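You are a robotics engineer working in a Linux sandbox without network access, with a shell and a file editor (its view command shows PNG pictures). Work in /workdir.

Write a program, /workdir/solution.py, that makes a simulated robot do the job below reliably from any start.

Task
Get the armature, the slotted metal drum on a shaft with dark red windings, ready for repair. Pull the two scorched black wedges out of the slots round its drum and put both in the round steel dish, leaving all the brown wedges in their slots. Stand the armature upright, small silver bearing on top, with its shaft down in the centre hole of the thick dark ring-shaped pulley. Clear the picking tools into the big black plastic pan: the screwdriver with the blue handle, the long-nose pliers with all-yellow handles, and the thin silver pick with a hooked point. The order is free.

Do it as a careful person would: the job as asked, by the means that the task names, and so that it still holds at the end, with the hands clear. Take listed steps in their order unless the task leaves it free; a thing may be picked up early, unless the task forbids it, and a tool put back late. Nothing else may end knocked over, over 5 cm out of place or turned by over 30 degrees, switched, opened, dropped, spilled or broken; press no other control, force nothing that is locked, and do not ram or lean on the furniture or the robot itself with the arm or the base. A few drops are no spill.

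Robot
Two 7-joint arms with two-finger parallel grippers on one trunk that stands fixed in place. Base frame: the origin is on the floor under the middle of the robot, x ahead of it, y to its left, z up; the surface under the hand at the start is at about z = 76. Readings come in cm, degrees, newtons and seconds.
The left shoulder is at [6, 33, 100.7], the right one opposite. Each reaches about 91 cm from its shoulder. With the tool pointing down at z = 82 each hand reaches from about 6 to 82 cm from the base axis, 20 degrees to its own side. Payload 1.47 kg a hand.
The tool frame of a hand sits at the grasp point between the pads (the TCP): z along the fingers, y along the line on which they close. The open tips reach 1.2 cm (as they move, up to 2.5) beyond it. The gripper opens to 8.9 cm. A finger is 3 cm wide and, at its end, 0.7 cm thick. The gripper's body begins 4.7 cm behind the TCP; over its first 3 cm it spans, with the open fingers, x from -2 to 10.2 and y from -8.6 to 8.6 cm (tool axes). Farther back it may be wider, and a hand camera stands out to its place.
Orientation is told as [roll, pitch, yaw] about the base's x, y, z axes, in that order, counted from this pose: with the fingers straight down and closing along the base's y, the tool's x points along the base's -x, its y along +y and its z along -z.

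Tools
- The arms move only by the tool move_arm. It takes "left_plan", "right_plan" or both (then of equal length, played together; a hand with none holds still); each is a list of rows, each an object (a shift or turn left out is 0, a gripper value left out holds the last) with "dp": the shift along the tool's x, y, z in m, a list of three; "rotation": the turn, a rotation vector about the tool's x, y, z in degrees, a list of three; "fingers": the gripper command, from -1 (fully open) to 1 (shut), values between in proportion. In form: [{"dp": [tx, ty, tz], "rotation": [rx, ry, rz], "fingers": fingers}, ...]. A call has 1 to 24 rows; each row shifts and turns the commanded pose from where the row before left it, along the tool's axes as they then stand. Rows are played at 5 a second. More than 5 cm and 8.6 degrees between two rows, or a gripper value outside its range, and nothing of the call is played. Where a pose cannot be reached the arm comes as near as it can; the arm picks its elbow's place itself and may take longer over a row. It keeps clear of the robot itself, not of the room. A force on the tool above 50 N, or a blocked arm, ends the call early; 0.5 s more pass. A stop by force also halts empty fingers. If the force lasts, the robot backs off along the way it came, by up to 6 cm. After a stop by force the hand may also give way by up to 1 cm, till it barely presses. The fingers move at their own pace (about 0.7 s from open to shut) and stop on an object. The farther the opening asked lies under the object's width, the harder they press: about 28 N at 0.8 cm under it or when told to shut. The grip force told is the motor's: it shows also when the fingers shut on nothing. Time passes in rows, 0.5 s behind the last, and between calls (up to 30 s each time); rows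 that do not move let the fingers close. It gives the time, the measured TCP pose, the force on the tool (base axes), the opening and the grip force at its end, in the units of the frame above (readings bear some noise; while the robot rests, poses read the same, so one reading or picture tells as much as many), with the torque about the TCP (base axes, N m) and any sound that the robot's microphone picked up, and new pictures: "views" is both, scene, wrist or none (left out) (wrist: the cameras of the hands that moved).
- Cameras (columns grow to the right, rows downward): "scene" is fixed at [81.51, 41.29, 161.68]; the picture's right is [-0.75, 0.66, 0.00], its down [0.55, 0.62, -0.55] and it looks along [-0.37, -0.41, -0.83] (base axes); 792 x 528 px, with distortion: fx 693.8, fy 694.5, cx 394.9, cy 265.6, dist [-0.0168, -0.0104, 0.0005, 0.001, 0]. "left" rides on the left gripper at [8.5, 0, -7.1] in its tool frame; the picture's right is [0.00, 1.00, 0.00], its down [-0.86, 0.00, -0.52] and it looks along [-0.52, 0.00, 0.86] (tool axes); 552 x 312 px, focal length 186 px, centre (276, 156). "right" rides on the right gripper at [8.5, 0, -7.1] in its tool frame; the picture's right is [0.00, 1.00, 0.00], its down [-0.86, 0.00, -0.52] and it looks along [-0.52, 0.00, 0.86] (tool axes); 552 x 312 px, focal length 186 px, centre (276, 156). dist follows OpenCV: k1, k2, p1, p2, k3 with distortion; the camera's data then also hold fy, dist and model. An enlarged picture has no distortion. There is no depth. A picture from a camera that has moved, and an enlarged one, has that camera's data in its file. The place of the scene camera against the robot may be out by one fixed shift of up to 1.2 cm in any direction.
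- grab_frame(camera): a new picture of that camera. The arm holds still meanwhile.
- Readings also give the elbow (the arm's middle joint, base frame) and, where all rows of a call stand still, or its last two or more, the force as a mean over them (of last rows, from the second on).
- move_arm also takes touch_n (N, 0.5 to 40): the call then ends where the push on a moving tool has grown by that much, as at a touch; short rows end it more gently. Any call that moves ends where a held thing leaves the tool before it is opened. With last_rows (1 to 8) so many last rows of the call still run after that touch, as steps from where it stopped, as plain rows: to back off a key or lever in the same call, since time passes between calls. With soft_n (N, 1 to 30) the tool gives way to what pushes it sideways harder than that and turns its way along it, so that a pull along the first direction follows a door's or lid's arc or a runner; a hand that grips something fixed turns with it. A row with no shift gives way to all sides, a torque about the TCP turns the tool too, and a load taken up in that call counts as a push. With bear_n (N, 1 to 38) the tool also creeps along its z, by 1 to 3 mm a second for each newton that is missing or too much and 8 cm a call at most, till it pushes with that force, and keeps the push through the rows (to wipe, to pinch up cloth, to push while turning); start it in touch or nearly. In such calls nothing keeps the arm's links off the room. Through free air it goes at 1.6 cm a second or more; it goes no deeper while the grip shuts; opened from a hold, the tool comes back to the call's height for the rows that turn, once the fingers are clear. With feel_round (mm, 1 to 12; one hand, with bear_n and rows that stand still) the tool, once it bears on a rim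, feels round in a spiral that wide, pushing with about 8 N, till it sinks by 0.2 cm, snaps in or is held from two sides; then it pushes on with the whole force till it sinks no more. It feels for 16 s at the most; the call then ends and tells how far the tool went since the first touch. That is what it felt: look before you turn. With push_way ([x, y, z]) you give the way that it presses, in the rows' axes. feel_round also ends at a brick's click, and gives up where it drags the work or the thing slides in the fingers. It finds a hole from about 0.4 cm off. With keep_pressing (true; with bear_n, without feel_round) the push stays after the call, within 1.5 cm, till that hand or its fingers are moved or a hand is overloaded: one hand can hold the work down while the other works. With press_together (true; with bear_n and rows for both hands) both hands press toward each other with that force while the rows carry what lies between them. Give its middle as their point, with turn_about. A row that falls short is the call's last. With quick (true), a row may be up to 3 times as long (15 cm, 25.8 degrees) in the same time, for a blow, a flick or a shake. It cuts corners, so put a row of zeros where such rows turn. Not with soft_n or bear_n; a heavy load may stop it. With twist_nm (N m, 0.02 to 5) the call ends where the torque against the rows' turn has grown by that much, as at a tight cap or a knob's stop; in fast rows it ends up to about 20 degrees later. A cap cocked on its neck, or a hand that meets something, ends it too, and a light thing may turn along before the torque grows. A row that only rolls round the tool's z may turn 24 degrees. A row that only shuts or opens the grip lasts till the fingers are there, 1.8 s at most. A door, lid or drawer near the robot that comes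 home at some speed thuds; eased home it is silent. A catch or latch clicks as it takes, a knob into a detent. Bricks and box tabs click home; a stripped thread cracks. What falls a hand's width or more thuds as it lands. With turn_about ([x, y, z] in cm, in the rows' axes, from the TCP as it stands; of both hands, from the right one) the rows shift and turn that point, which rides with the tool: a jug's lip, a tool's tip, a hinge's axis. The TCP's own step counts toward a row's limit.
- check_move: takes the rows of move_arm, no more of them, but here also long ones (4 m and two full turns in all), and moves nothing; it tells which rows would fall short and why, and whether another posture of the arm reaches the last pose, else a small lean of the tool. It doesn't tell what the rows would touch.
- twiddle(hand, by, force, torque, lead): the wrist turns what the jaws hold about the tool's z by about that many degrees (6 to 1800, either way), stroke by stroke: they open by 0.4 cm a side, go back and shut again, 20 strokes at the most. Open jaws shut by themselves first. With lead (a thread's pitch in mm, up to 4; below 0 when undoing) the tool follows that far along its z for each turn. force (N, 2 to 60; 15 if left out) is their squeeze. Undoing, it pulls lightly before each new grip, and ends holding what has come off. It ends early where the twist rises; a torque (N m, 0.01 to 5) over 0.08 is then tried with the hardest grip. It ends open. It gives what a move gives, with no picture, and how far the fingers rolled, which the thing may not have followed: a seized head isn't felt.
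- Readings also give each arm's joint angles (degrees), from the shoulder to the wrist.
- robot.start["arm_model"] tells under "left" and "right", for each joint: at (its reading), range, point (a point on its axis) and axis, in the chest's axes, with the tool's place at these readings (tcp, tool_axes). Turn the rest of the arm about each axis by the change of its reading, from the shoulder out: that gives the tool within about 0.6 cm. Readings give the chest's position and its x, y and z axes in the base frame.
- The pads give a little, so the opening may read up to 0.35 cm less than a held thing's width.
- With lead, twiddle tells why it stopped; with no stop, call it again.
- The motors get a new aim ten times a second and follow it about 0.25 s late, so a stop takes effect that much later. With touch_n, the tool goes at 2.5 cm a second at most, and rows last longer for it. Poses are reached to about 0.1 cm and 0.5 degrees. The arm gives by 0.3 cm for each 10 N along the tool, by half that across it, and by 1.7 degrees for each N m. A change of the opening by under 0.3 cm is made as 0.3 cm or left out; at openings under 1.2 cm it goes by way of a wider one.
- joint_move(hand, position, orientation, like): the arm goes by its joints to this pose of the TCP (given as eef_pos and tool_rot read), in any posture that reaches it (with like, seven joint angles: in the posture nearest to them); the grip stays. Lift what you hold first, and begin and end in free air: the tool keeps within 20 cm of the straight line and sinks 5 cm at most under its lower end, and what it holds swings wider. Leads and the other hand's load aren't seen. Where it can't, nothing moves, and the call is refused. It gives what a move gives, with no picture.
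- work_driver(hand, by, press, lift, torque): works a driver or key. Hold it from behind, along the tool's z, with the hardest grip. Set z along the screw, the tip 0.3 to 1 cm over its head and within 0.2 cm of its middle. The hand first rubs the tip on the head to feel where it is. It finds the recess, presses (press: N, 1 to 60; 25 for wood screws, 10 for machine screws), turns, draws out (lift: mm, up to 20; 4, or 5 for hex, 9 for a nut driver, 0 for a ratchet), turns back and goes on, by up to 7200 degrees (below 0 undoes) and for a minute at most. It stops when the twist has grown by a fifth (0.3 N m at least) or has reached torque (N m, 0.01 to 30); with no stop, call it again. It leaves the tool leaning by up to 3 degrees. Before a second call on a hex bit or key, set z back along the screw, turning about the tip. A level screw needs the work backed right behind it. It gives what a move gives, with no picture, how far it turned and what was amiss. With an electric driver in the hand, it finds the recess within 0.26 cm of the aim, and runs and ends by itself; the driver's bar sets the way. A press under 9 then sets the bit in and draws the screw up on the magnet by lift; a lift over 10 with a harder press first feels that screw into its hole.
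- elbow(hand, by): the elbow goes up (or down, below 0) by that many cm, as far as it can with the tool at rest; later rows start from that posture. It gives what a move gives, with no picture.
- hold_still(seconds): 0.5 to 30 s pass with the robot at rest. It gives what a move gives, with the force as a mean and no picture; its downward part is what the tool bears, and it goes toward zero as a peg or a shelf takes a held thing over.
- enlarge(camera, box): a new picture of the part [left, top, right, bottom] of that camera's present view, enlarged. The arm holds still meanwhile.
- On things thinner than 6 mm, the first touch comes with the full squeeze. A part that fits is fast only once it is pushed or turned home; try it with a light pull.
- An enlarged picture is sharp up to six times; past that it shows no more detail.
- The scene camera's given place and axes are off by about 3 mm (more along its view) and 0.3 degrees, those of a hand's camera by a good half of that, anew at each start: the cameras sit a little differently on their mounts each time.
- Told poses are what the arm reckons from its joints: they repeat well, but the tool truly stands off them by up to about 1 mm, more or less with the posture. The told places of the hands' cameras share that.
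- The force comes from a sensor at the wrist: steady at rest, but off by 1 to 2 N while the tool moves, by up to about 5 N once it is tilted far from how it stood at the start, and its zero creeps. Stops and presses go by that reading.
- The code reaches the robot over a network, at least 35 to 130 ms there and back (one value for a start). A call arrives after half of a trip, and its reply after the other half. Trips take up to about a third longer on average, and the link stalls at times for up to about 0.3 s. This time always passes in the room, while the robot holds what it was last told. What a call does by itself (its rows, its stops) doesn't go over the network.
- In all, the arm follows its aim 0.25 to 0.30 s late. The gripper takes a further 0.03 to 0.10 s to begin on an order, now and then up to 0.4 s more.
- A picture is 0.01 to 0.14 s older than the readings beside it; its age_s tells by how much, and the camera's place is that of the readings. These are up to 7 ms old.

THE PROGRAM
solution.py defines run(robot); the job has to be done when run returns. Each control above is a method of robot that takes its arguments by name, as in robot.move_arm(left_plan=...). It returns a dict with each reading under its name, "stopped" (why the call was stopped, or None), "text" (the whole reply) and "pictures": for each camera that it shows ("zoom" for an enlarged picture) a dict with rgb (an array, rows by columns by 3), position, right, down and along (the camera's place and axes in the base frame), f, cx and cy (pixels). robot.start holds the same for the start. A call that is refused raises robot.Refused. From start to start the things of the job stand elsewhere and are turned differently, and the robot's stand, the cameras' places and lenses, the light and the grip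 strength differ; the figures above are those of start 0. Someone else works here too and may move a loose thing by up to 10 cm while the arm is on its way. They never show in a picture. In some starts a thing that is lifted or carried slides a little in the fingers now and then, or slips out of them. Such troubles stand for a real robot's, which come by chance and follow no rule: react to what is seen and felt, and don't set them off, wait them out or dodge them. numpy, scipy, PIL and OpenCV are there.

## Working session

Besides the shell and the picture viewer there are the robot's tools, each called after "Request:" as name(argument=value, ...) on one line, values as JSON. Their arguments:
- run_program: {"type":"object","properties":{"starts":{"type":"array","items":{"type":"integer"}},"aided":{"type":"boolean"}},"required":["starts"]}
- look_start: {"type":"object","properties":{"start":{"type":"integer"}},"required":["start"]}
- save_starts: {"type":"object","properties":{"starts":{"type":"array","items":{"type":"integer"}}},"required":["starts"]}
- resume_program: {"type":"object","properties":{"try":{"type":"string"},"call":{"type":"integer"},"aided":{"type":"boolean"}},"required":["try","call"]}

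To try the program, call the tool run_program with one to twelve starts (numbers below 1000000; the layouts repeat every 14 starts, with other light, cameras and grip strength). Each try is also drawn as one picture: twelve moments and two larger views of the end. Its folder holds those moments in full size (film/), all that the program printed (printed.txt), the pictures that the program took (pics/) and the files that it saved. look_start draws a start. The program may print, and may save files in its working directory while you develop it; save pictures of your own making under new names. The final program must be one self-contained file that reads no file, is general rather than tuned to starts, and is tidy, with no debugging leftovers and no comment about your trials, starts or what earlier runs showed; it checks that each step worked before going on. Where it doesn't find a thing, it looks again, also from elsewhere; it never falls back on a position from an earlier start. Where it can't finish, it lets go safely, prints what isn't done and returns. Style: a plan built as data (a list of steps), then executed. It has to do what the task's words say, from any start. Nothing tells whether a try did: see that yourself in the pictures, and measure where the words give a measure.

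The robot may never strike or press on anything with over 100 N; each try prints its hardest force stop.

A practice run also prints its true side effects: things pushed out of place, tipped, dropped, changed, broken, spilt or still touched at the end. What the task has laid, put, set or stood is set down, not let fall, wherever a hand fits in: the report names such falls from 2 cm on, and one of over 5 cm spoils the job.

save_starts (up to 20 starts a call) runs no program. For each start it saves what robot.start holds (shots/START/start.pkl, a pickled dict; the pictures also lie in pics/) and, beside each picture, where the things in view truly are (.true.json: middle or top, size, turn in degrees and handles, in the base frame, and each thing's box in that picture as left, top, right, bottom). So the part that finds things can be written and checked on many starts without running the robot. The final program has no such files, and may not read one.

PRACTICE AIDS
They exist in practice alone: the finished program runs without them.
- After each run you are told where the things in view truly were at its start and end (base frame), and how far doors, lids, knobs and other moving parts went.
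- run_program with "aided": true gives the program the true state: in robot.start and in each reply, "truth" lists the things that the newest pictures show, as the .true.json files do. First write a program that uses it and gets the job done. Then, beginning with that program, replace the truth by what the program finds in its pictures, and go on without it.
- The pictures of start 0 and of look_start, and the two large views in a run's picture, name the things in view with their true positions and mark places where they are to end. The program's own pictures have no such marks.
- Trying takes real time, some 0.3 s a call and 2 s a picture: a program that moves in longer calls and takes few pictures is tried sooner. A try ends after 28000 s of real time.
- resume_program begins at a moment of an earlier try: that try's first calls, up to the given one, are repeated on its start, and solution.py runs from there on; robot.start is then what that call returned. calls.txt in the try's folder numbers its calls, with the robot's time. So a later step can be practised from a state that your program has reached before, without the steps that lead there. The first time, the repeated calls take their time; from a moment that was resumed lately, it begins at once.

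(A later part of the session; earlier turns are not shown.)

View /workdir/pics/m0.png

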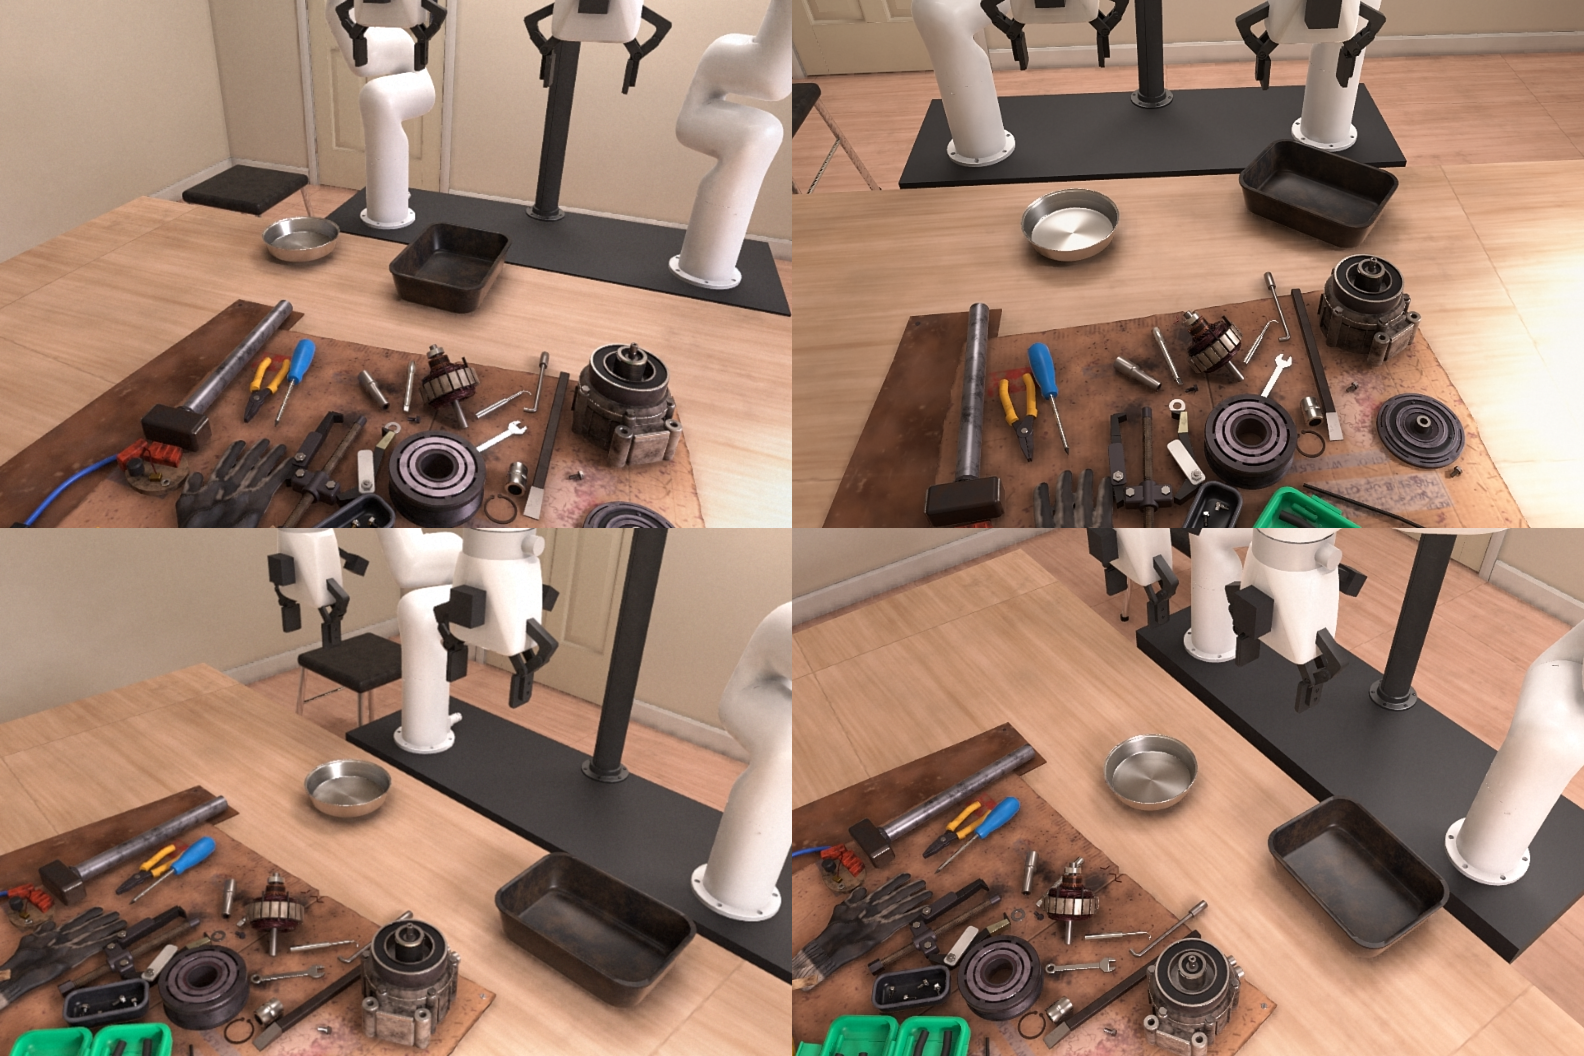

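View /workdir/pics/m1.png

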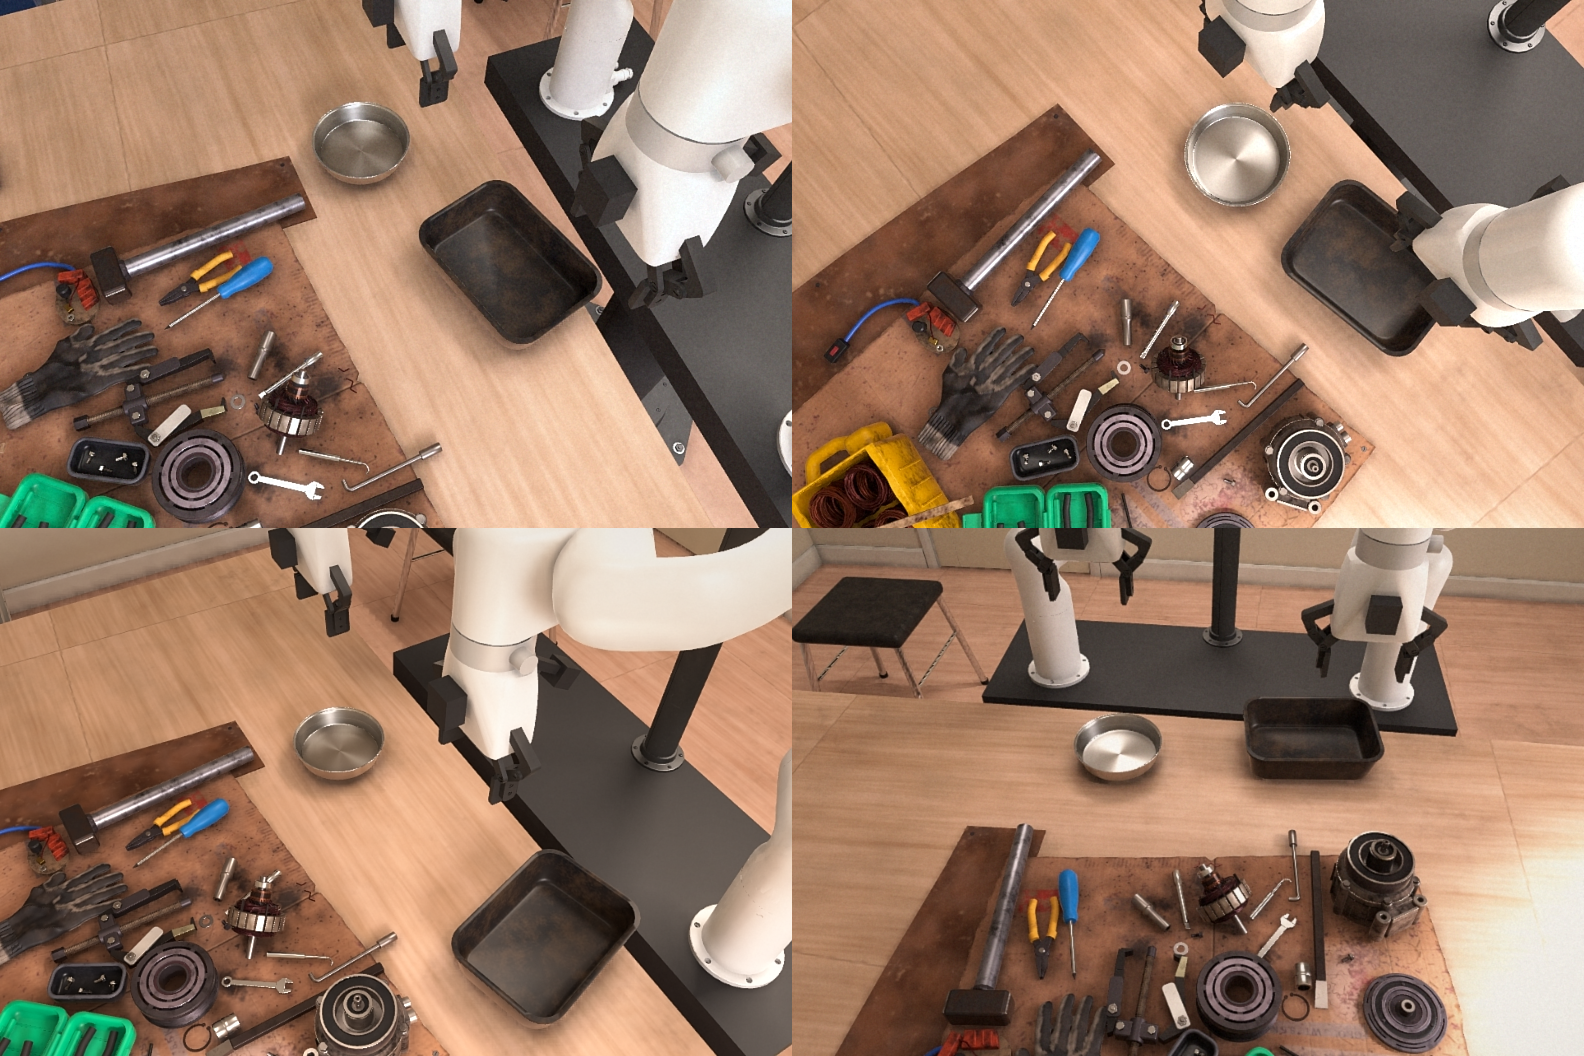

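View /workdir/pics/m2.png

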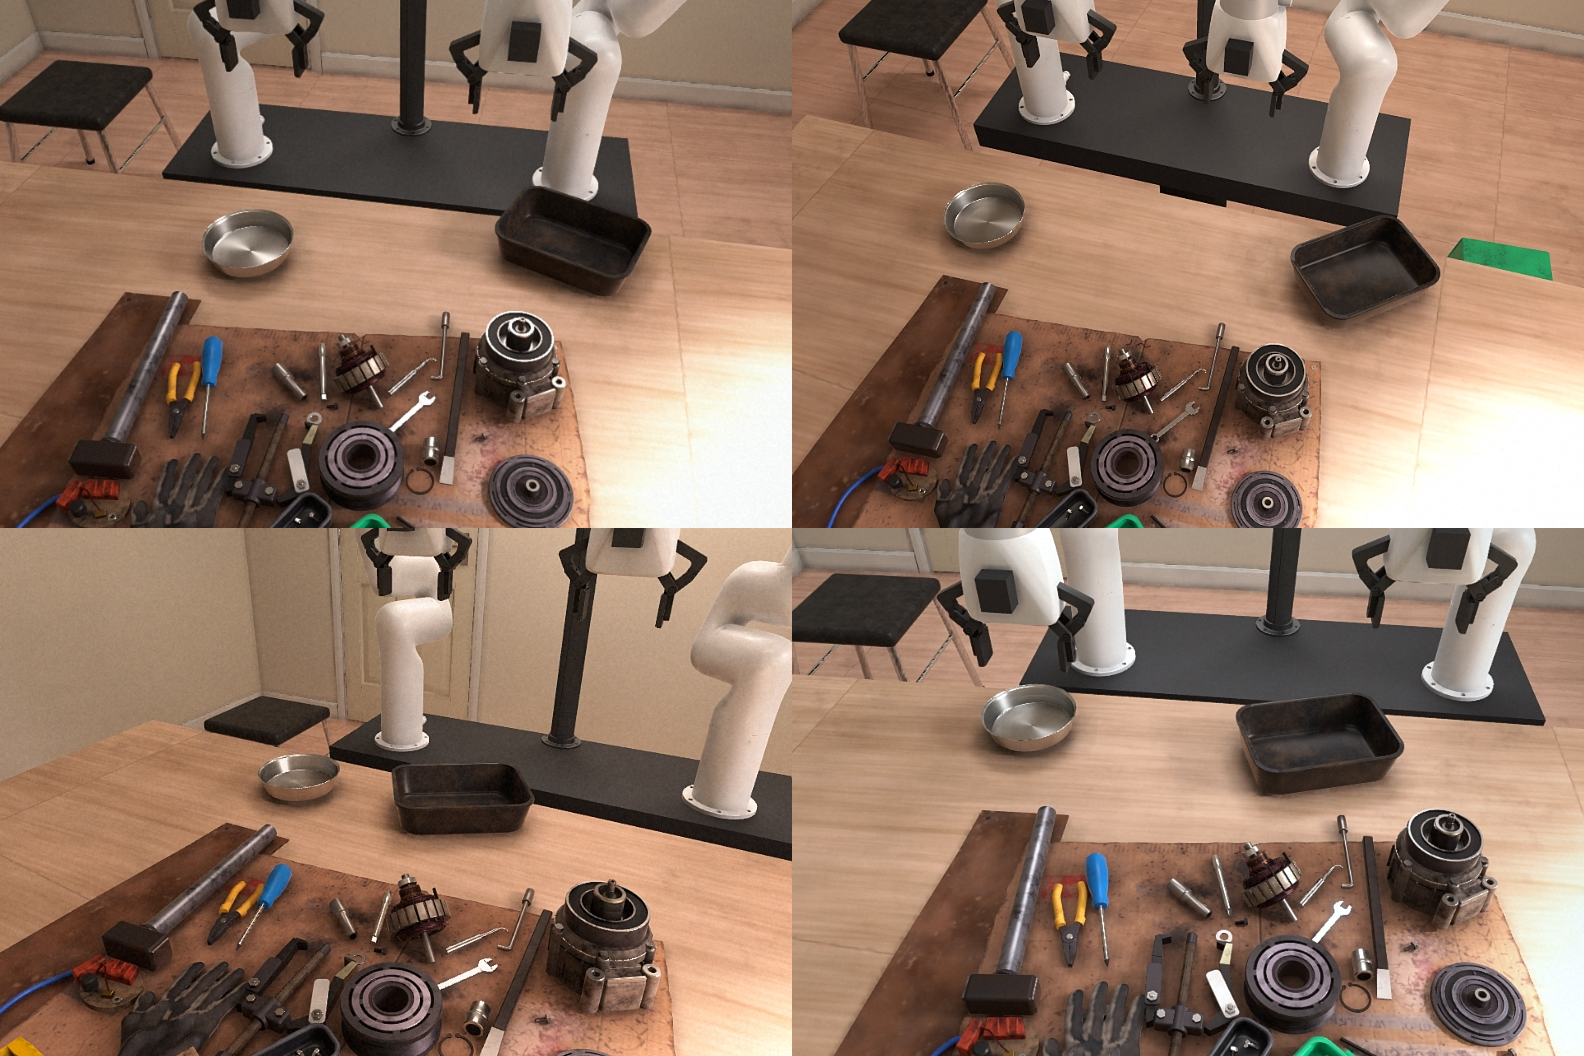

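```bash
cd /workdir; python3 -c "
import json,pickle
for s in range(20):
    d=json.load(open(f'shots/{s}/pics/000_scene.true.json'))
    c=json.load(open(f'shots/{s}/pics/000_scene.json'))
    p=pickle.load(open(f'shots/{s}/start.pkl','rb'))
    T={t['name']:t for t in d['things']}
    print(s,c['position'],p['left_eef_pos'],p['right_eef_pos'],p['left_tool_rot'],p['chest position'],[ (T[n].get('centre'),T[n].get('yaw')) if n in T else None for n in ('armature','steel parts dish','drain pan')], p['pictures']['left']['f'],p['pictures']['right']['f'])
names=set()
for s in range(20):
  for cam in ('scene','left','right'):
    d=json.load(open(f'shots/{s}/pics/000_{cam}.true.json'))
    for t in d['things']: names.add(t['name'])
print(names)
"
```

```text
0 [81.51, 41.29, 161.68] [35.89, 15.47, 113.39] [44.41, -13.17, 103.23] [-0.1, 0.0, -0.1] [-0.01, -0.01, 100.7] [([62.7, 5.2, 80.2], -132.0), ([32.8, -11.6, 78.1], 37.0), ([28.6, 16.3, 78.9], -176.0)] 185.9 185.9
1 [116.52, 16.11, 128.33] [38.13, 9.04, 113.83] [33.63, -20.14, 113.8] [-0.1, -0.1, 0.1] [-0.01, -0.01, 100.7] [([62.7, 0.2, 80.2], -132.0), ([31.1, -40.3, 78.1], -18.0), ([30.7, -9.6, 78.9], -2.0)] 185.9 185.9
2 [116.51, -3.08, 145.47] [42.82, 17.51, 106.31] [37.37, -11.74, 107.34] [0.0, 0.0, 0.0] [-0.0, 0.01, 100.69] [([62.7, 5.2, 80.2], -132.0), ([35.9, -14.0, 78.1], -19.0), ([31.1, 25.3, 78.9], 52.0)] 185.9 185.9
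3 [97.07, 56.31, 143.92] [38.28, 8.22, 110.12] [38.22, -26.06, 107.24] [0.0, 0.0, 0.0] [0.0, 0.01, 100.71] [([62.7, -4.8, 80.2], -132.0), ([34.4, -23.5, 78.1], -46.0), ([33.3, 24.6, 78.9], -89.0)] 185.9 185.9
4 [80.63, 53.85, 160.99] [36.74, 13.64, 111.95] [36.91, -13.13, 107.41] [0.0, -0.1, 0.0] [-0.0, -0.02, 100.71] [([62.7, 5.2, 80.2], -132.0), ([39.5, -8.4, 78.1], 104.0), ([28.7, 25.3, 78.9], -93.0)] 185.9 185.9
5 [66.8, 34.63, 161.24] [37.01, 12.75, 111.8] [42.36, -18.67, 105.98] [0.0, 0.0, -0.1] [0.0, -0.01, 100.71] [([67.7, 5.2, 80.2], -132.0), ([45.3, -31.9, 78.1], -3.0), ([34.1, -4.2, 78.9], -75.0)] 185.9 185.9
6 [57.52, 1.58, 176.64] [36.57, 13.97, 110.51] [36.8, -13.49, 112.32] [0.0, 0.0, 0.0] [0.01, -0.01, 100.71] [([62.7, 5.2, 80.2], -132.0), ([36.8, -12.0, 78.1], 7.0), ([33.5, 12.3, 78.9], -80.0)] 185.9 185.9
7 [69.58, 50.82, 161.11] [37.65, 10.73, 107.47] [39.27, -24.5, 105.75] [0.0, 0.0, -0.1] [0.01, 0.01, 100.7] [([62.7, 0.2, 80.2], -132.0), ([38.5, -24.5, 78.1], -83.0), ([30.8, 20.9, 78.9], -163.0)] 185.9 185.9
8 [109.51, 6.3, 151.11] [41.46, 20.62, 103.98] [35.89, -15.72, 109.47] [0.0, 0.0, 0.0] [-0.01, -0.01, 100.69] [([62.7, 5.2, 80.2], -132.0), ([33.1, -14.8, 78.1], 59.0), ([27.7, 17.6, 78.9], -84.0)] 185.9 185.9
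9 [117.52, 19.69, 151.94] [41.1, 21.18, 109.7] [37.05, -12.65, 110.51] [0.1, 0.0, 0.0] [0.01, 0.01, 100.69] [([62.7, 5.2, 80.2], -132.0), ([38.9, -19.1, 78.1], -174.0), ([29.0, 33.1, 78.9], -111.0)] 185.9 185.9
10 [110.27, 30.46, 172.7] [35.37, 16.77, 110.91] [38.0, -9.21, 113.65] [0.0, 0.0, 0.1] [-0.0, -0.01, 100.71] [([67.7, 10.2, 80.2], -132.0), ([43.1, -28.2, 78.1], -20.0), ([36.2, 40.8, 78.9], -50.0)] 185.9 185.9
11 [118.01, 23.21, 125.61] [36.68, 13.74, 111.79] [35.64, -16.15, 112.67] [0.1, 0.1, 0.1] [-0.01, 0.02, 100.69] [([67.7, 0.2, 80.2], -132.0), ([40.1, -37.0, 78.1], 112.0), ([35.0, -7.5, 78.9], -60.0)] 185.9 185.9
12 [117.87, -3.05, 145.37] [43.89, 14.33, 106.63] [51.63, -30.02, 103.1] [0.1, 0.0, -0.2] [0.0, -0.01, 100.7] [([62.7, 0.2, 80.2], -132.0), ([32.1, -38.9, 78.1], 85.0), ([33.7, 6.3, 78.9], -72.0)] 185.9 185.9
13 [110.93, 35.46, 158.17] [34.94, 17.67, 111.44] [36.51, -14.19, 110.15] [0.0, 0.0, 0.0] [-0.0, 0.0, 100.7] [([62.7, 5.2, 80.2], -132.0), ([42.2, -38.0, 78.1], -90.0), ([33.1, 28.7, 78.9], -75.0)] 185.9 185.9
14 [112.7, 6.25, 147.33] [37.18, 12.29, 111.9] [42.29, -18.74, 105.3] [0.0, 0.0, 0.0] [0.0, -0.0, 100.71] [([62.7, 5.2, 80.2], -132.0), ([32.8, -11.6, 78.1], 37.0), ([28.6, 16.3, 78.9], -176.0)] 185.9 185.9
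15 [97.49, -19.55, 162.75] [45.26, 9.73, 105.4] [33.08, -21.01, 112.86] [0.0, 0.0, 0.0] [-0.01, -0.02, 100.7] [([62.7, 0.2, 80.2], -132.0), ([31.1, -40.3, 78.1], -18.0), ([30.7, -9.6, 78.9], -2.0)] 185.9 185.9
16 [110.8, -18.42, 147.46] [43.65, 15.38, 105.94] [37.58, -11.35, 108.87] [0.0, 0.0, 0.0] [0.01, 0.0, 100.7] [([62.7, 5.2, 80.2], -132.0), ([35.9, -14.0, 78.1], -19.0), ([31.1, 25.3, 78.9], 52.0)] 185.9 185.9
17 [97.88, 43.05, 156.52] [38.54, 6.99, 111.33] [35.18, -17.06, 112.35] [-0.1, -0.1, 0.0] [-0.0, -0.03, 100.71] [([62.7, -4.8, 80.2], -132.0), ([34.4, -23.5, 78.1], -46.0), ([33.3, 24.6, 78.9], -89.0)] 185.9 185.9
18 [97.24, 44.63, 153.97] [40.18, 23.0, 104.84] [42.19, -19.18, 105.23] [0.0, 0.0, 0.0] [0.01, -0.01, 100.71] [([62.7, 5.2, 80.2], -132.0), ([39.5, -8.4, 78.1], 104.0), ([28.7, 25.3, 78.9], -93.0)] 185.9 185.9
19 [94.64, 53.92, 119.94] [47.69, 12.63, 104.35] [36.43, -14.48, 111.02] [0.0, 0.0, 0.0] [0.01, 0.01, 100.71] [([67.7, 5.2, 80.2], -132.0), ([45.3, -31.9, 78.1], -3.0), ([34.1, -4.2, 78.9], -75.0)] 185.9 185.9
{'drain pan', 'pulley bore', 'armature bearing', 'deep socket', 'long nose pliers handle', 'extension bar', 'hook pick', 'screwdriver', 'wire scrap', 'armature', 'cold chisel', 'long nose pliers', 'compressor shaft', 'club hammer', 'steel parts dish', '8 mm spanner', 'socket wrench', 'slot wedge', 'scorched slot wedge', 'compressor'}
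```

```bash
mkdir -p /workdir/dev; cd /workdir; cat > dev/base.py <<'EOF'
import numpy as np, cv2, pickle
from scipy.spatial.transform import Rotation as Rot
R0 = np.diag([-1., 1., -1.])
def unit(v):
    v = np.asarray(v, float); return v / np.linalg.norm(v)
def rot_of(rpy): return Rot.from_euler('xyz', rpy, degrees=True).as_matrix() @ R0
def rpy_of(R): return Rot.from_matrix(R @ R0).as_euler('xyz', degrees=True)
def frame(z, x):
    z = unit(z); x = np.asarray(x, float); x = unit(x - z * (x @ z))
    return np.column_stack([x, np.cross(z, x), z])
def project(cam, P):
    d = np.asarray(P, float) - cam['position']
    x, y, z = d @ cam['right'], d @ cam['down'], d @ cam['along']
    x, y = x / z, y / z
    if 'dist' in cam:
        k1, k2, p1, p2, k3 = cam['dist']; r2 = x*x + y*y
        g = 1 + k1*r2 + k2*r2**2 + k3*r2**3
        x, y = x*g + 2*p1*x*y + p2*(r2 + 2*x*x), y*g + p1*(r2 + 2*y*y) + 2*p2*x*y
    return np.stack([cam['cx'] + cam['f']*x, cam['cy'] + cam.get('fy', cam['f'])*y], -1)
class Bot:
    def __init__(s, robot):
        s.r = robot; s.last = robot.start; s.n = 0
    def pose(s, h): return np.array(s.last[h + '_eef_pos']), rot_of(s.last[h + '_tool_rot'])
    def rows(s, h, p, R, step=4.5, turn=8.0, fingers=None):
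        p0, Ra = s.pose(h)
        rv = Rot.from_matrix(Ra.T @ R).as_rotvec()
        n = int(max(1, np.ceil(np.linalg.norm(p - p0) / step), np.ceil(np.degrees(np.linalg.norm(rv)) / turn)))
        out = []
        for i in range(n):
            Ri = Ra @ Rot.from_rotvec(rv * i / n).as_matrix()
            row = {'dp': (Ri.T @ (p - p0) / n / 100).tolist(), 'rotation': np.degrees(rv / n).tolist()}
            if fingers is not None: row['fingers'] = fingers
            out.append(row)
        return out
    def go(s, h, p, R, step=4.5, turn=8.0, fingers=None, **kw):
        p = np.asarray(p, float)
        rows = s.rows(h, p, R, step, turn, fingers)
        for i in range(0, len(rows), 24):
            s.last = s.r.move_arm(**{h + '_plan': rows[i:i+24]}, **kw)
            if s.last['stopped']: print('STOP', s.last['stopped']); break
        q, Q = s.pose(h)
        print(h, 'goal', np.round(p, 2), 'err', np.round(q - p, 2), round(float(np.degrees(Rot.from_matrix(Q.T @ R).magnitude())), 2), 'F', s.last[h + '_ft_force'], 'w', s.last[h + '_grip_width'], 'J', s.last[h + '_joint angles'])
        return s.last
    def grip(s, h, f, n=1):
        s.last = s.r.move_arm(**{h + '_plan': [{'fingers': f}] * n})
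        print(h, 'grip', f, s.last[h + '_grip_width'], s.last[h + '_finger_force'], s.last[h + '_ft_force'])
    def cam(s, h):
        if h == 'scene': return s.r.start['pictures']['scene']
        p, R = s.pose(h)
        return dict(position=p + R @ [8.5, 0, -7.1], right=R[:, 1], down=R @ unit([-0.855, 0, -0.5187]), along=R @ unit([-0.5187, 0, 0.855]), f=185.9, cx=276, cy=156)
    def zoom(s, h, P, k=6, name=None):
        c = s.cam(h); u, v = project(c, P)
        W, H = (792, 528) if h == 'scene' else (552, 312)
        w, hh = W / k, H / k
        l = float(np.clip(u - w / 2, 0, W - w)); t = float(np.clip(v - hh / 2, 0, H - hh))
        r = s.r.enlarge(camera=h, box=[l, t, l + w, t + hh])
        z = r['pictures']['zoom']
        s.save(z, name); return z
    def save(s, z, name):
        if name:
            cv2.imwrite(name + '.png', z['rgb'][..., ::-1]); pickle.dump(z, open(name + '.pkl', 'wb'))
    def shot(s, h, name=None):
        z = s.r.grab_frame(camera=h)['pictures'][h]; s.save(z, name); return z
def look_pose(P, d, dist, x_hint):
    """tool pose whose camera looks along d at P from dist; the picture's up is toward x_hint"""
    C = frame(d, x_hint)
    Ct = frame([-0.5187, 0, 0.855], [0.855, 0, 0.5187])
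    R = C @ Ct.T
    return np.asarray(P) - unit(d) * dist - R @ [8.5, 0, -7.1], R
EOF
cat dev/base.py > solution.py; cat >> solution.py <<'EOF'
def run(robot):
    b = Bot(robot)
    A = np.array([62.7, 5.2, 80.2])
    z = b.zoom('scene', A, 6, 'z_scene_arm')
    print({k: (v if k != 'rgb' else v.shape) for k, v in z.items()})
    b.zoom('scene', [75.2, 8.1, 78], 6, 'z_scene_pul')
    b.zoom('scene', [68, -17, 77], 5, 'z_scene_tools')
    ax = unit([-0.54, -0.59, 0.6])
    # right hand: along the axis
    R = frame(-ax, [0, 0, 1])
    print(robot.check_move(right_plan=b.rows('right', A + ax * 12, R, 400, 400))['text'])
    b.go('right', [50, -10, 100], R0)
    p, R = look_pose(A, [0.3, 0, -1], 25, [-1, 0, 0])
    b.go('right', p, R)
    b.shot('right', 'r_top')
    z = b.zoom('right', A, 4, 'z_r_top')
    print({k: (v if k != 'rgb' else v.shape) for k, v in z.items()})
    print(b.last['text'])
    b.zoom('right', [75.2, 8.1, 78], 4, 'z_r_pul')
    b.zoom('right', [59.7, 11.9, 76.9], 6, 'z_r_pick')
    b.zoom('right', [68, -17, 77], 3, 'z_r_tools')
    p, R = look_pose(A, -ax, 22, [0, 0, 1])
    print(robot.check_move(right_plan=b.rows('right', p, R, 400, 400))['text'])
    p, R = look_pose(A + [0, 0, 2], [0.8, 0.1, -0.7], 22, [0, 0, -1])
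    b.go('right', p, R)
    b.shot('right', 'r_side')
    b.zoom('right', A, 3, 'z_r_side')
    b.shot('scene', 's1')
EOF
```

```text
(no output)
```

Request:
run_program(starts=[0], aided=true)

```text
start 0: the program ran to its end; ended at 7 s after 16 calls; force stops 0; side effects: none; picture: runs/002_start0/film.png
truly, at the start (base frame, cm): scorched slot wedge middle [64.1, 5.1, 83.7], turned -132.0 degrees; steel parts dish middle [32.8, -11.6, 78.1], turned 37.0 degrees; scorched slot wedge middle [61.6, 7.0, 83.3], turned -132.0 degrees; armature middle [62.7, 5.2, 80.2], turned -132.0 degrees; pulley bore top [75.2, 8.1, 76.8], turned -90.0 degrees; screwdriver middle [67.0, -15.1, 77.8], turned 17.0 degrees; drain pan middle [28.6, 16.3, 78.9], turned -176.0 degrees; long nose pliers middle [69.5, -19.1, 77.0], turned 14.0 degrees; hook pick middle [59.7, 11.9, 76.9], turned -32.0 degrees; armature bearing middle [60.4, 2.6, 82.9], turned to -0.0 degrees (shut 0.0, open 360.0); wire scrap middle [54.5, 3.4, 76.6], turned -82.0 degrees; extension bar middle [61.4, -0.6, 77.0], turned -164.0 degrees; deep socket middle [64.2, -4.5, 77.3], turned -129.0 degrees; slot wedge middle [64.2, 6.8, 82.9], turned -132.0 degrees; compressor shaft middle [57.6, 25.4, 87.8], turned to -0.0 degrees (shut 0.0, open 360.0); long nose pliers handle middle [68.2, -17.8, 77.0], turned to 0.0 degrees (shut 0.0, open 32.0)
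truly, at the end (base frame, cm): scorched slot wedge middle [64.1, 5.1, 83.7], turned -132.0 degrees; steel parts dish middle [32.8, -11.6, 78.1], turned 37.0 degrees; scorched slot wedge middle [61.6, 7.0, 83.3], turned -132.0 degrees; armature middle [62.7, 5.2, 80.2], turned -132.0 degrees; pulley bore top [75.2, 8.1, 76.8], turned -90.0 degrees; screwdriver middle [67.0, -15.1, 77.8], turned 17.0 degrees; drain pan middle [28.6, 16.3, 78.9], turned -176.0 degrees; long nose pliers middle [69.5, -19.1, 77.0], turned 14.0 degrees; hook pick middle [59.7, 11.9, 76.9], turned -32.0 degrees; armature bearing middle [60.4, 2.6, 82.9], turned to -0.0 degrees (shut 0.0, open 360.0); slot wedge middle [63.3, 7.5, 82.8], turned -132.0 degrees; slot wedge middle [61.5, 8.1, 81.8], turned -132.0 degrees; slot wedge middle [64.2, 6.8, 82.9], turned -132.0 degrees; slot wedge middle [60.8, 8.0, 81.0], turned -132.0 degrees; slot wedge middle [60.2, 7.6, 80.1], turned -132.0 degrees; slot wedge middle [65.4, 5.2, 82.4], turned -132.0 degrees
truly, parts that move: armature bearing turns from 0 (shut) to 360 (open) degrees: -0 at the start, -0 to -0 on the way, -0 at the end; compressor shaft turns from 0 (shut) to 360 (open) degrees: -0 at the start, -0 to -0 on the way, -0 at the end; long nose pliers handle turns from 0 (shut) to 32 (open) degrees: 0 at the start, 0 to 0 on the way, 0 at the end
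{'position': array([ 81.51,  41.29, 161.68]), 'right': array([-0.7469,  0.6649,  0.    ]), 'down': array([ 0.5541,  0.6224, -0.5528]), 'along': array([-0.3675, -0.4129, -0.8333]), 'f': 4126.3, 'cx': 854.0, 'cy': -298.0, 'age_s': 0.112, 'rgb': (524, 792, 3)}
every row is in reach
right goal [ 50. -10. 100.] err [0.04 0.   0.06] 0.1 F [0.1, 0.1, 0.0] w 8.88 J [56.1, 4.7, -29.5, 106.5, 2.4, 69.5, -154.2]
right goal [61.96  5.2  95.14] err [-2.1  -2.53  0.73] 2.35 F [-0.2, 0.3, -0.3] w 8.88 J [34.9, 61.3, -18.5, 23.7, 22.2, 106.7, -151.3]
{'position': array([ 53.15,   2.66, 104.61]), 'right': array([6.0e-04, 1.0e+00, 1.5e-03]), 'down': array([ 0.9453, -0.0011,  0.3261]), 'along': array([ 0.3261,  0.0012, -0.9453]), 'f': 743.5, 'cx': 204.8, 'cy': 123.2, 'age_s': 0.045, 'rgb': (312, 552, 3)}
time_s: 3.7
left_eef_pos: [35.89, 15.48, 113.39]
left_tool_rot: [-0.1, 0.0, -0.1]
left_ft_force: [-0.1, 0.0, 0.0]
left_moment: [-0.01, -0.01, -0.01]
left_grip_width: 8.88
left_finger_force: 0.1
left_joint angles: [62.0, -26.7, -22.8, 112.5, -10.0, 92.2, -139.1]
left_elbow: [3.69, 41.69, 129.1]
right_eef_pos: [59.86, 2.67, 95.87]
right_tool_rot: [0.1, 12.2, 0.0]
right_ft_force: [-0.2, 0.3, -0.3]
right_moment: [-0.05, -0.01, 0.02]
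right_grip_width: 8.88
right_finger_force: 0.1
right_joint angles: [34.9, 61.3, -18.5, 23.7, 22.2, 106.7, -151.3]
right_elbow: [30.01, -18.31, 110.41]
right hand out of reach, approached as far as the arm can: row 5 (row 5: the arm is stretched; short by 3.4 cm and 2.0 degrees)
right joints allow a turn about the tool's z of: [330.0, -20.0]
chest position: [-0.01, -0.01, 100.7]
chest axes: [[1.0, 0.0, 0.0], [0.0, 1.0, 0.0], [0.0, 0.0, 1.0]]
every row is in reach
right goal [56.4   4.41 92.46] err [ 0.02 -0.06  0.  ] 0.25 F [-0.1, 0.3, -0.4] w 8.88 J [69.7, 26.0, -35.5, 100.5, 8.1, 42.3, -153.4]
```

```bash
cd /workdir; ls runs/002_start0 runs/002_start0/*/; cat runs/002_start0/calls.txt | cut -c1-200; cat > dev/mont.py <<'EOF'
import sys, cv2, numpy as np
out=sys.argv[1]; cols=int(sys.argv[2]); W=int(sys.argv[3]); fs=sys.argv[4:]
ims=[]
for f in fs:
    im=cv2.imread(f)
    if im is None: print('missing',f); continue
    im=cv2.resize(im,(W,int(im.shape[0]*W/im.shape[1])),interpolation=cv2.INTER_CUBIC if W>im.shape[1] else cv2.INTER_AREA)
    cv2.putText(im,'/'.join(f.split('/')[-2:])[-40:],(4,14),0,0.45,(0,255,255),1)
    ims.append(im)
H=max(i.shape[0] for i in ims)
rows=(len(ims)+cols-1)//cols
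M=np.zeros((rows*H,cols*W,3),np.uint8)
for i,im in enumerate(ims): M[(i//cols)*H:(i//cols)*H+im.shape[0],(i%cols)*W:(i%cols+1)*W]=im
cv2.imwrite(out,M)
EOF
D=runs/002_start0; python3 dev/mont.py pics/a.png 2 792 $D/z_scene_arm.png $D/z_scene_pul.png $D/z_r_top.png $D/z_r_pul.png $D/z_r_side.png $D/z_r_pick.png
```

```text
runs/002_start0:
calls.txt
film
film.png
pics
printed.txt
r_side.pkl
r_side.png
r_top.pkl
r_top.png
s1.pkl
s1.png
solution.py
z_r_pick.pkl
z_r_pick.png
z_r_pul.pkl
z_r_pul.png
z_r_side.pkl
z_r_side.png
z_r_tools.pkl
z_r_tools.png
z_r_top.pkl
z_r_top.png
z_scene_arm.pkl
z_scene_arm.png
z_scene_pul.pkl
z_scene_pul.png
z_scene_tools.pkl
z_scene_tools.png

runs/002_start0/film/:
00_0s.png
01_0s.png
02_6s.png
03_6s.png
04_6s.png
05_6s.png
06_7s.png
07_7s.png
08_7s.png
09_7s.png
10_7s.png
11_7s.png

runs/002_start0/pics/:
000_left.json
000_left.png
000_right.json
000_right.png
000_scene.json
000_scene.png
001_zoom.json
001_zoom.png
002_zoom.json
002_zoom.png
003_zoom.json
003_zoom.png
007_right.json
007_right.png
008_zoom.json
008_zoom.png
009_zoom.json
009_zoom.png
010_zoom.json
010_zoom.png
011_zoom.json
011_zoom.png
015_right.json
015_right.png
016_zoom.json
016_zoom.png
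017_scene.json
017_scene.png
1 0.1 s enlarge
2 0.2 s enlarge
3 0.5 s enlarge
4 0.7 s check_move
5 1.8 s move_arm
6 3.7 s move_arm
7 3.8 s grab_frame
8 4.0 s enlarge
9 4.1 s enlarge
10 4.2 s enlarge
11 4.3 s enlarge
12 4.4 s check_move
13 6.2 s move_arm
14 6.3 s grab_frame
15 6.5 s enlarge
16 6.8 s grab_frame
```

View /workdir/pics/a.png

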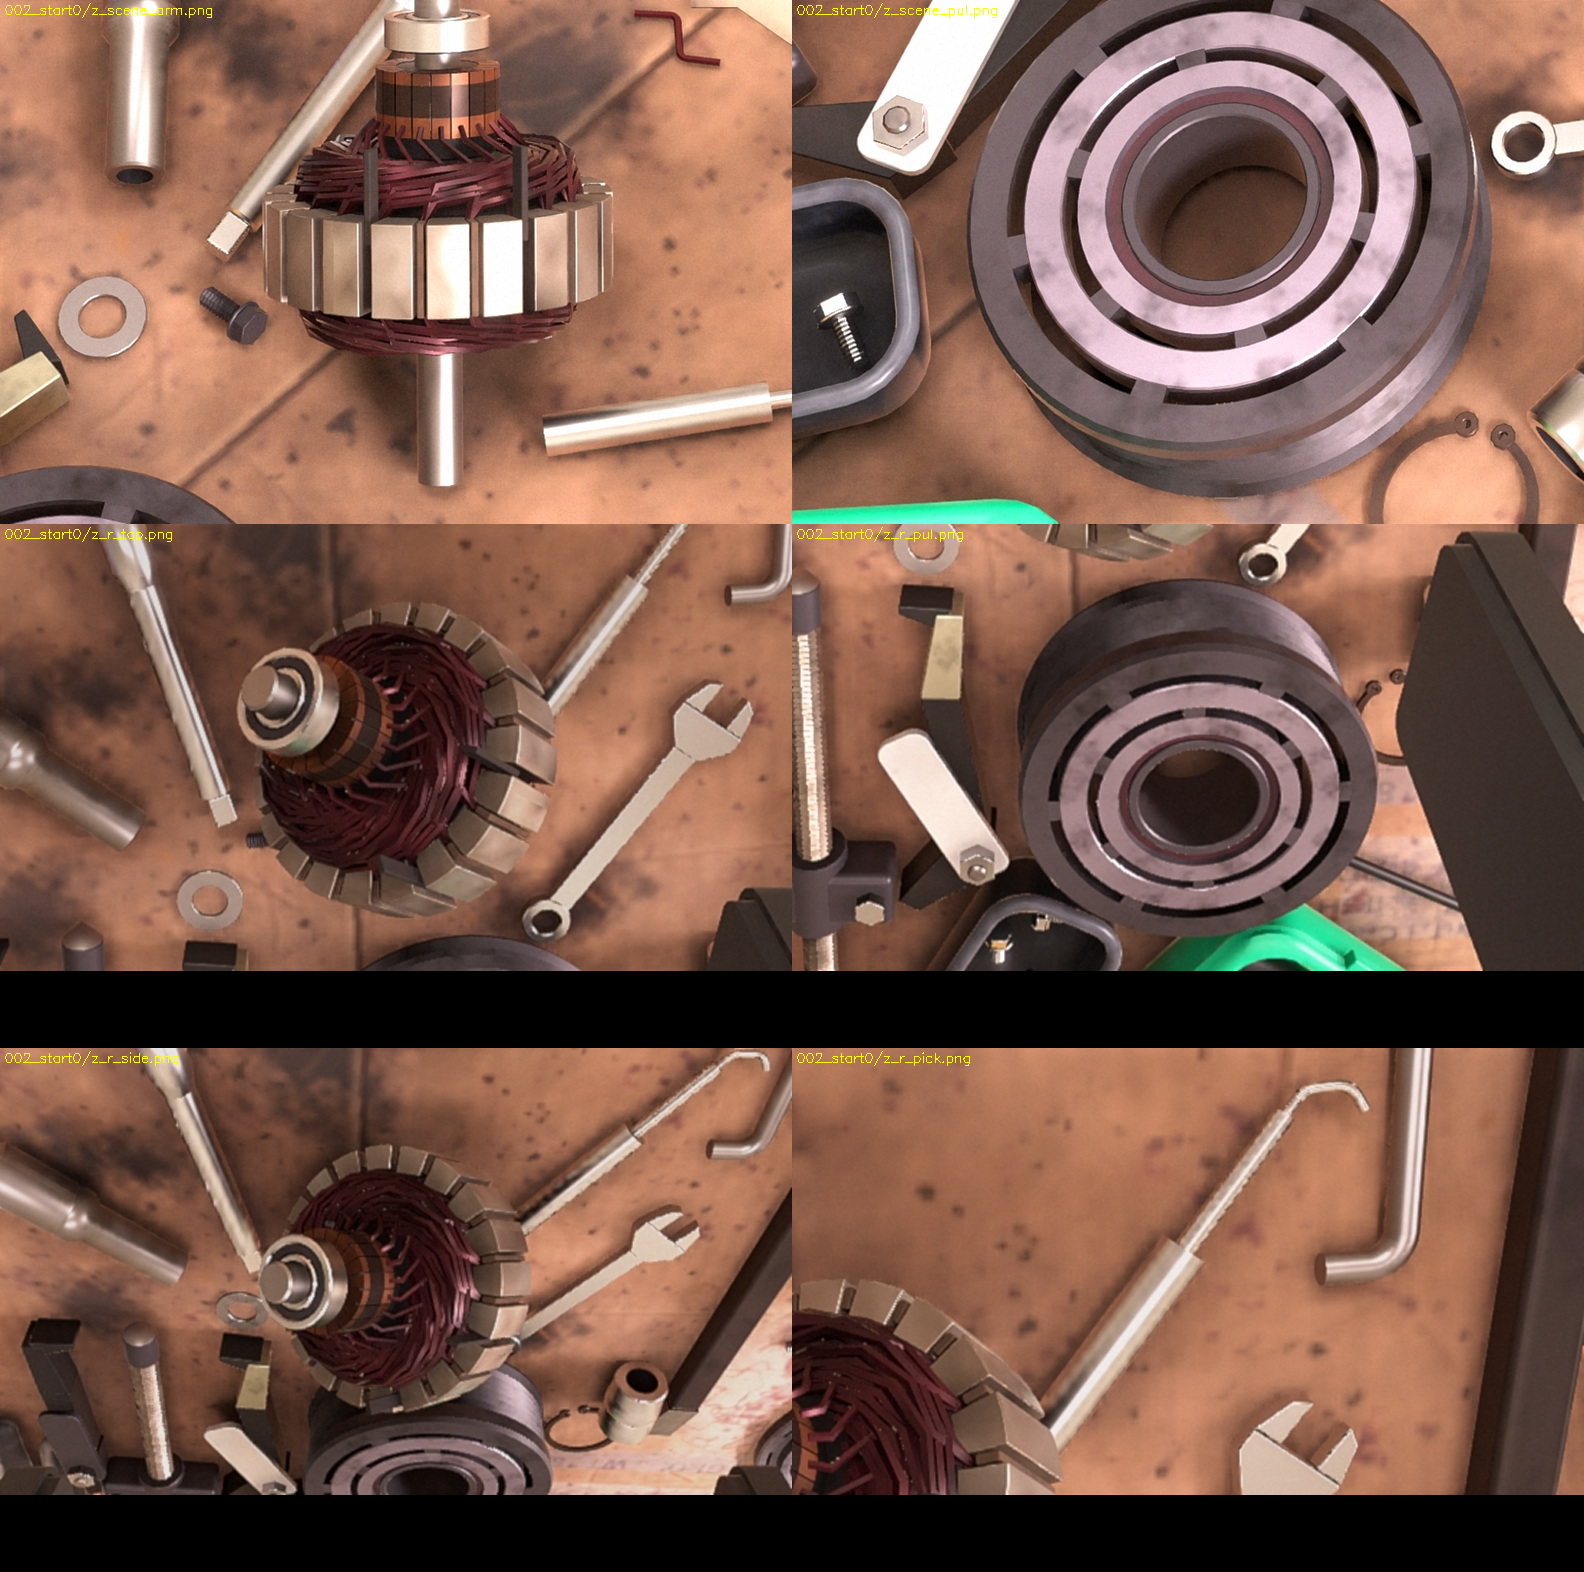

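```bash
cd /workdir; cat > dev/kin.py <<'EOF'
class Arm:
    def __init__(s, start, hand):
        m = start['arm_model'][hand]
        C = np.array(start['chest axes']).T; o = np.array(start['chest position'])
        s.at = np.radians(m['at']); s.lim = np.radians(m['range'])
        s.pt = np.array(m['point']) @ C.T + o
        s.ax = np.array([unit(a) for a in m['axis']]) @ C.T
        s.tcp = C @ m['tcp'] + o
        s.R = Rot.from_matrix(C @ np.array(m['tool_axes']).T).as_matrix()
        s.K = np.array([np.cross(np.eye(3), a) for a in s.ax])
    def fk(s, q):
        R, t = np.eye(3), np.zeros(3); P = np.zeros((7, 3)); A = np.zeros((7, 3))
        for i, d in enumerate(q - s.at):
            P[i], A[i] = R @ s.pt[i] + t, R @ s.ax[i]
            K = s.K[i]
            R = R @ (np.eye(3) + np.sin(d) * K + (1 - np.cos(d)) * K @ K)
            t = P[i] - R @ s.pt[i]
        return R @ s.tcp + t, R @ s.R, P, A
    def ik(s, p, R, q, iters=60, margin=np.radians(4)):
        q = np.array(q, float)
        for _ in range(iters):
            t, Q, P, A = s.fk(q)
            e = np.r_[p - t, 20 * cv2.Rodrigues(R @ Q.T)[0].ravel()]
            n = np.linalg.norm(e)
            if n < 0.05: break
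            J = np.vstack([np.cross(A, t - P).T, 20 * A.T])
            dq = J.T @ np.linalg.solve(J @ J.T + (1 + n) * np.eye(6), e)
            q = np.clip(q + dq * min(1, 0.3 / np.abs(dq).max()), s.lim[:, 0] + margin, s.lim[:, 1] - margin)
        return q, n
EOF
cat > dev/t1.py <<'EOF'
exec(open('dev/base.py').read()); exec(open('dev/kin.py').read())
st=pickle.load(open('shots/0/start.pkl','rb'))
for h in ('left','right'):
    a=Arm(st,h)
    print(h, a.fk(a.at)[0], np.round(a.pt,1))
a=Arm(st,'right')
p,R,P,A=a.fk(np.radians([34.9, 61.3, -18.5, 23.7, 22.2, 106.7, -151.3])); print(p,rpy_of(R),P[3], np.linalg.norm(P[5]-P[1]))
p,R,P,A=a.fk(np.radians([69.7, 26.0, -35.5, 100.5, 8.1, 42.3, -153.4])); print(p,rpy_of(R),P[3])
for q4 in range(0,60,5):
    p,R,P,A=a.fk(np.radians([0,0,0,q4,0,0,0])); print(q4,np.linalg.norm(P[5]-P[1]))
a=Arm(st,'left')
for P_ in ([75.2,8.1],[80.2,3.1],[75.2,-1.9],[80.2,13.1]):
  d=unit([P_[0]-6,P_[1]-33,0])
  for z in (82,86):
    out=[]
    for tilt in range(0,100,10):
        zz=d*np.sin(np.radians(tilt))+np.array([0,0,-1])*np.cos(np.radians(tilt))
        R=frame(zz,-d*np.cos(np.radians(tilt))+np.array([0,0,-1])*np.sin(np.radians(tilt)))
        q,n=a.ik(np.r_[P_,z],R,a.at,200); out.append((tilt,round(n,1),int(np.degrees(q[3]))))
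    print(P_,z,[(t,float(n),q) for t,n,q in out])
EOF
python3 dev/t1.py
```

```text
left [ 35.883096  15.462822 113.39    ] [[  6.   33.  100.7]
 [  6.   33.  100.7]
 [ -0.2  44.6 126.9]
 [  3.7  41.7 129. ]
 [ 30.1  20.5 138.1]
 [ 30.1  20.5 138.1]
 [ 35.9  15.5 128.4]]
right [ 44.397368 -13.178882 103.21    ] [[  6.  -33.  100.7]
 [  6.  -33.  100.7]
 [  3.2 -37.4 129.5]
 [  7.7 -34.9 130.4]
 [ 37.9 -17.1 127.9]
 [ 37.9 -17.1 127.9]
 [ 44.4 -13.2 118.2]]
[59.81724476  2.70209167 95.88952558] [ 0.13564213 12.13610484  0.01862827] [ 29.98133139 -18.31214842 110.40395631] 64.87548227546519
[56.4516295   4.37839854 92.55507178] [  0.18200755 -18.13292971   7.19093161] [ 14.63860503 -18.42241641 125.1621569 ]
0 63.59416840812555
5 64.0920303137053
10 64.46875810357437
15 64.72361949596785
20 64.85611929205054
25 64.86600010550065
30 64.75324274419596
35 64.51806623873978
40 64.16092751743925
45 63.68252073219947
50 63.083776244906076
55 62.36585928953635
[75.2, 8.1] 82 [(0, 2.1, 22), (10, 0.0, 57), (20, 0.0, 75), (30, 0.0, 88), (40, 0.0, 96), (50, 0.0, 100), (60, 0.0, 101), (70, 0.0, 99), (80, 0.0, 95), (90, 0.0, 87)]
[75.2, 8.1] 86 [(0, 2.1, 17), (10, 0.0, 54), (20, 0.0, 74), (30, 0.0, 87), (40, 0.0, 96), (50, 0.0, 102), (60, 0.0, 103), (70, 0.0, 102), (80, 0.0, 99), (90, 0.0, 92)]
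[80.2, 3.1] 82 [(0, 5.7, 16), (10, 3.6, 30), (20, 0.0, 34), (30, 0.0, 61), (40, 0.0, 74), (50, 0.0, 80), (60, 0.0, 82), (70, 0.0, 79), (80, 0.0, 74), (90, 0.0, 63)]
[80.2, 3.1] 86 [(0, 5.8, 10), (10, 3.4, 13), (20, 0.1, 29), (30, 0.0, 61), (40, 0.0, 74), (50, 0.0, 82), (60, 0.0, 84), (70, 0.0, 83), (80, 0.0, 79), (90, 0.0, 70)]
[75.2, -1.9] 82 [(0, 4.2, 16), (10, 1.9, 22), (20, 0.0, 57), (30, 0.0, 73), (40, 0.0, 83), (50, 0.0, 89), (60, 0.0, 90), (70, 0.0, 88), (80, 0.0, 83), (90, 0.0, 73)]
[75.2, -1.9] 86 [(0, 4.4, 10), (10, 2.1, 22), (20, 0.0, 55), (30, 0.0, 73), (40, 0.0, 84), (50, 0.0, 90), (60, 0.0, 92), (70, 0.0, 91), (80, 0.0, 87), (90, 0.0, 80)]
[80.2, 13.1] 82 [(0, 3.8, 14), (10, 1.2, 22), (20, 0.0, 60), (30, 0.0, 76), (40, 0.0, 85), (50, 0.0, 91), (60, 0.0, 92), (70, 0.0, 90), (80, 0.0, 85), (90, 0.0, 76)]
[80.2, 13.1] 86 [(0, 4.0, 14), (10, 1.6, 22), (20, 0.0, 59), (30, 0.0, 76), (40, 0.0, 86), (50, 0.0, 92), (60, 0.0, 94), (70, 0.0, 93), (80, 0.0, 89), (90, 0.0, 82)]
```

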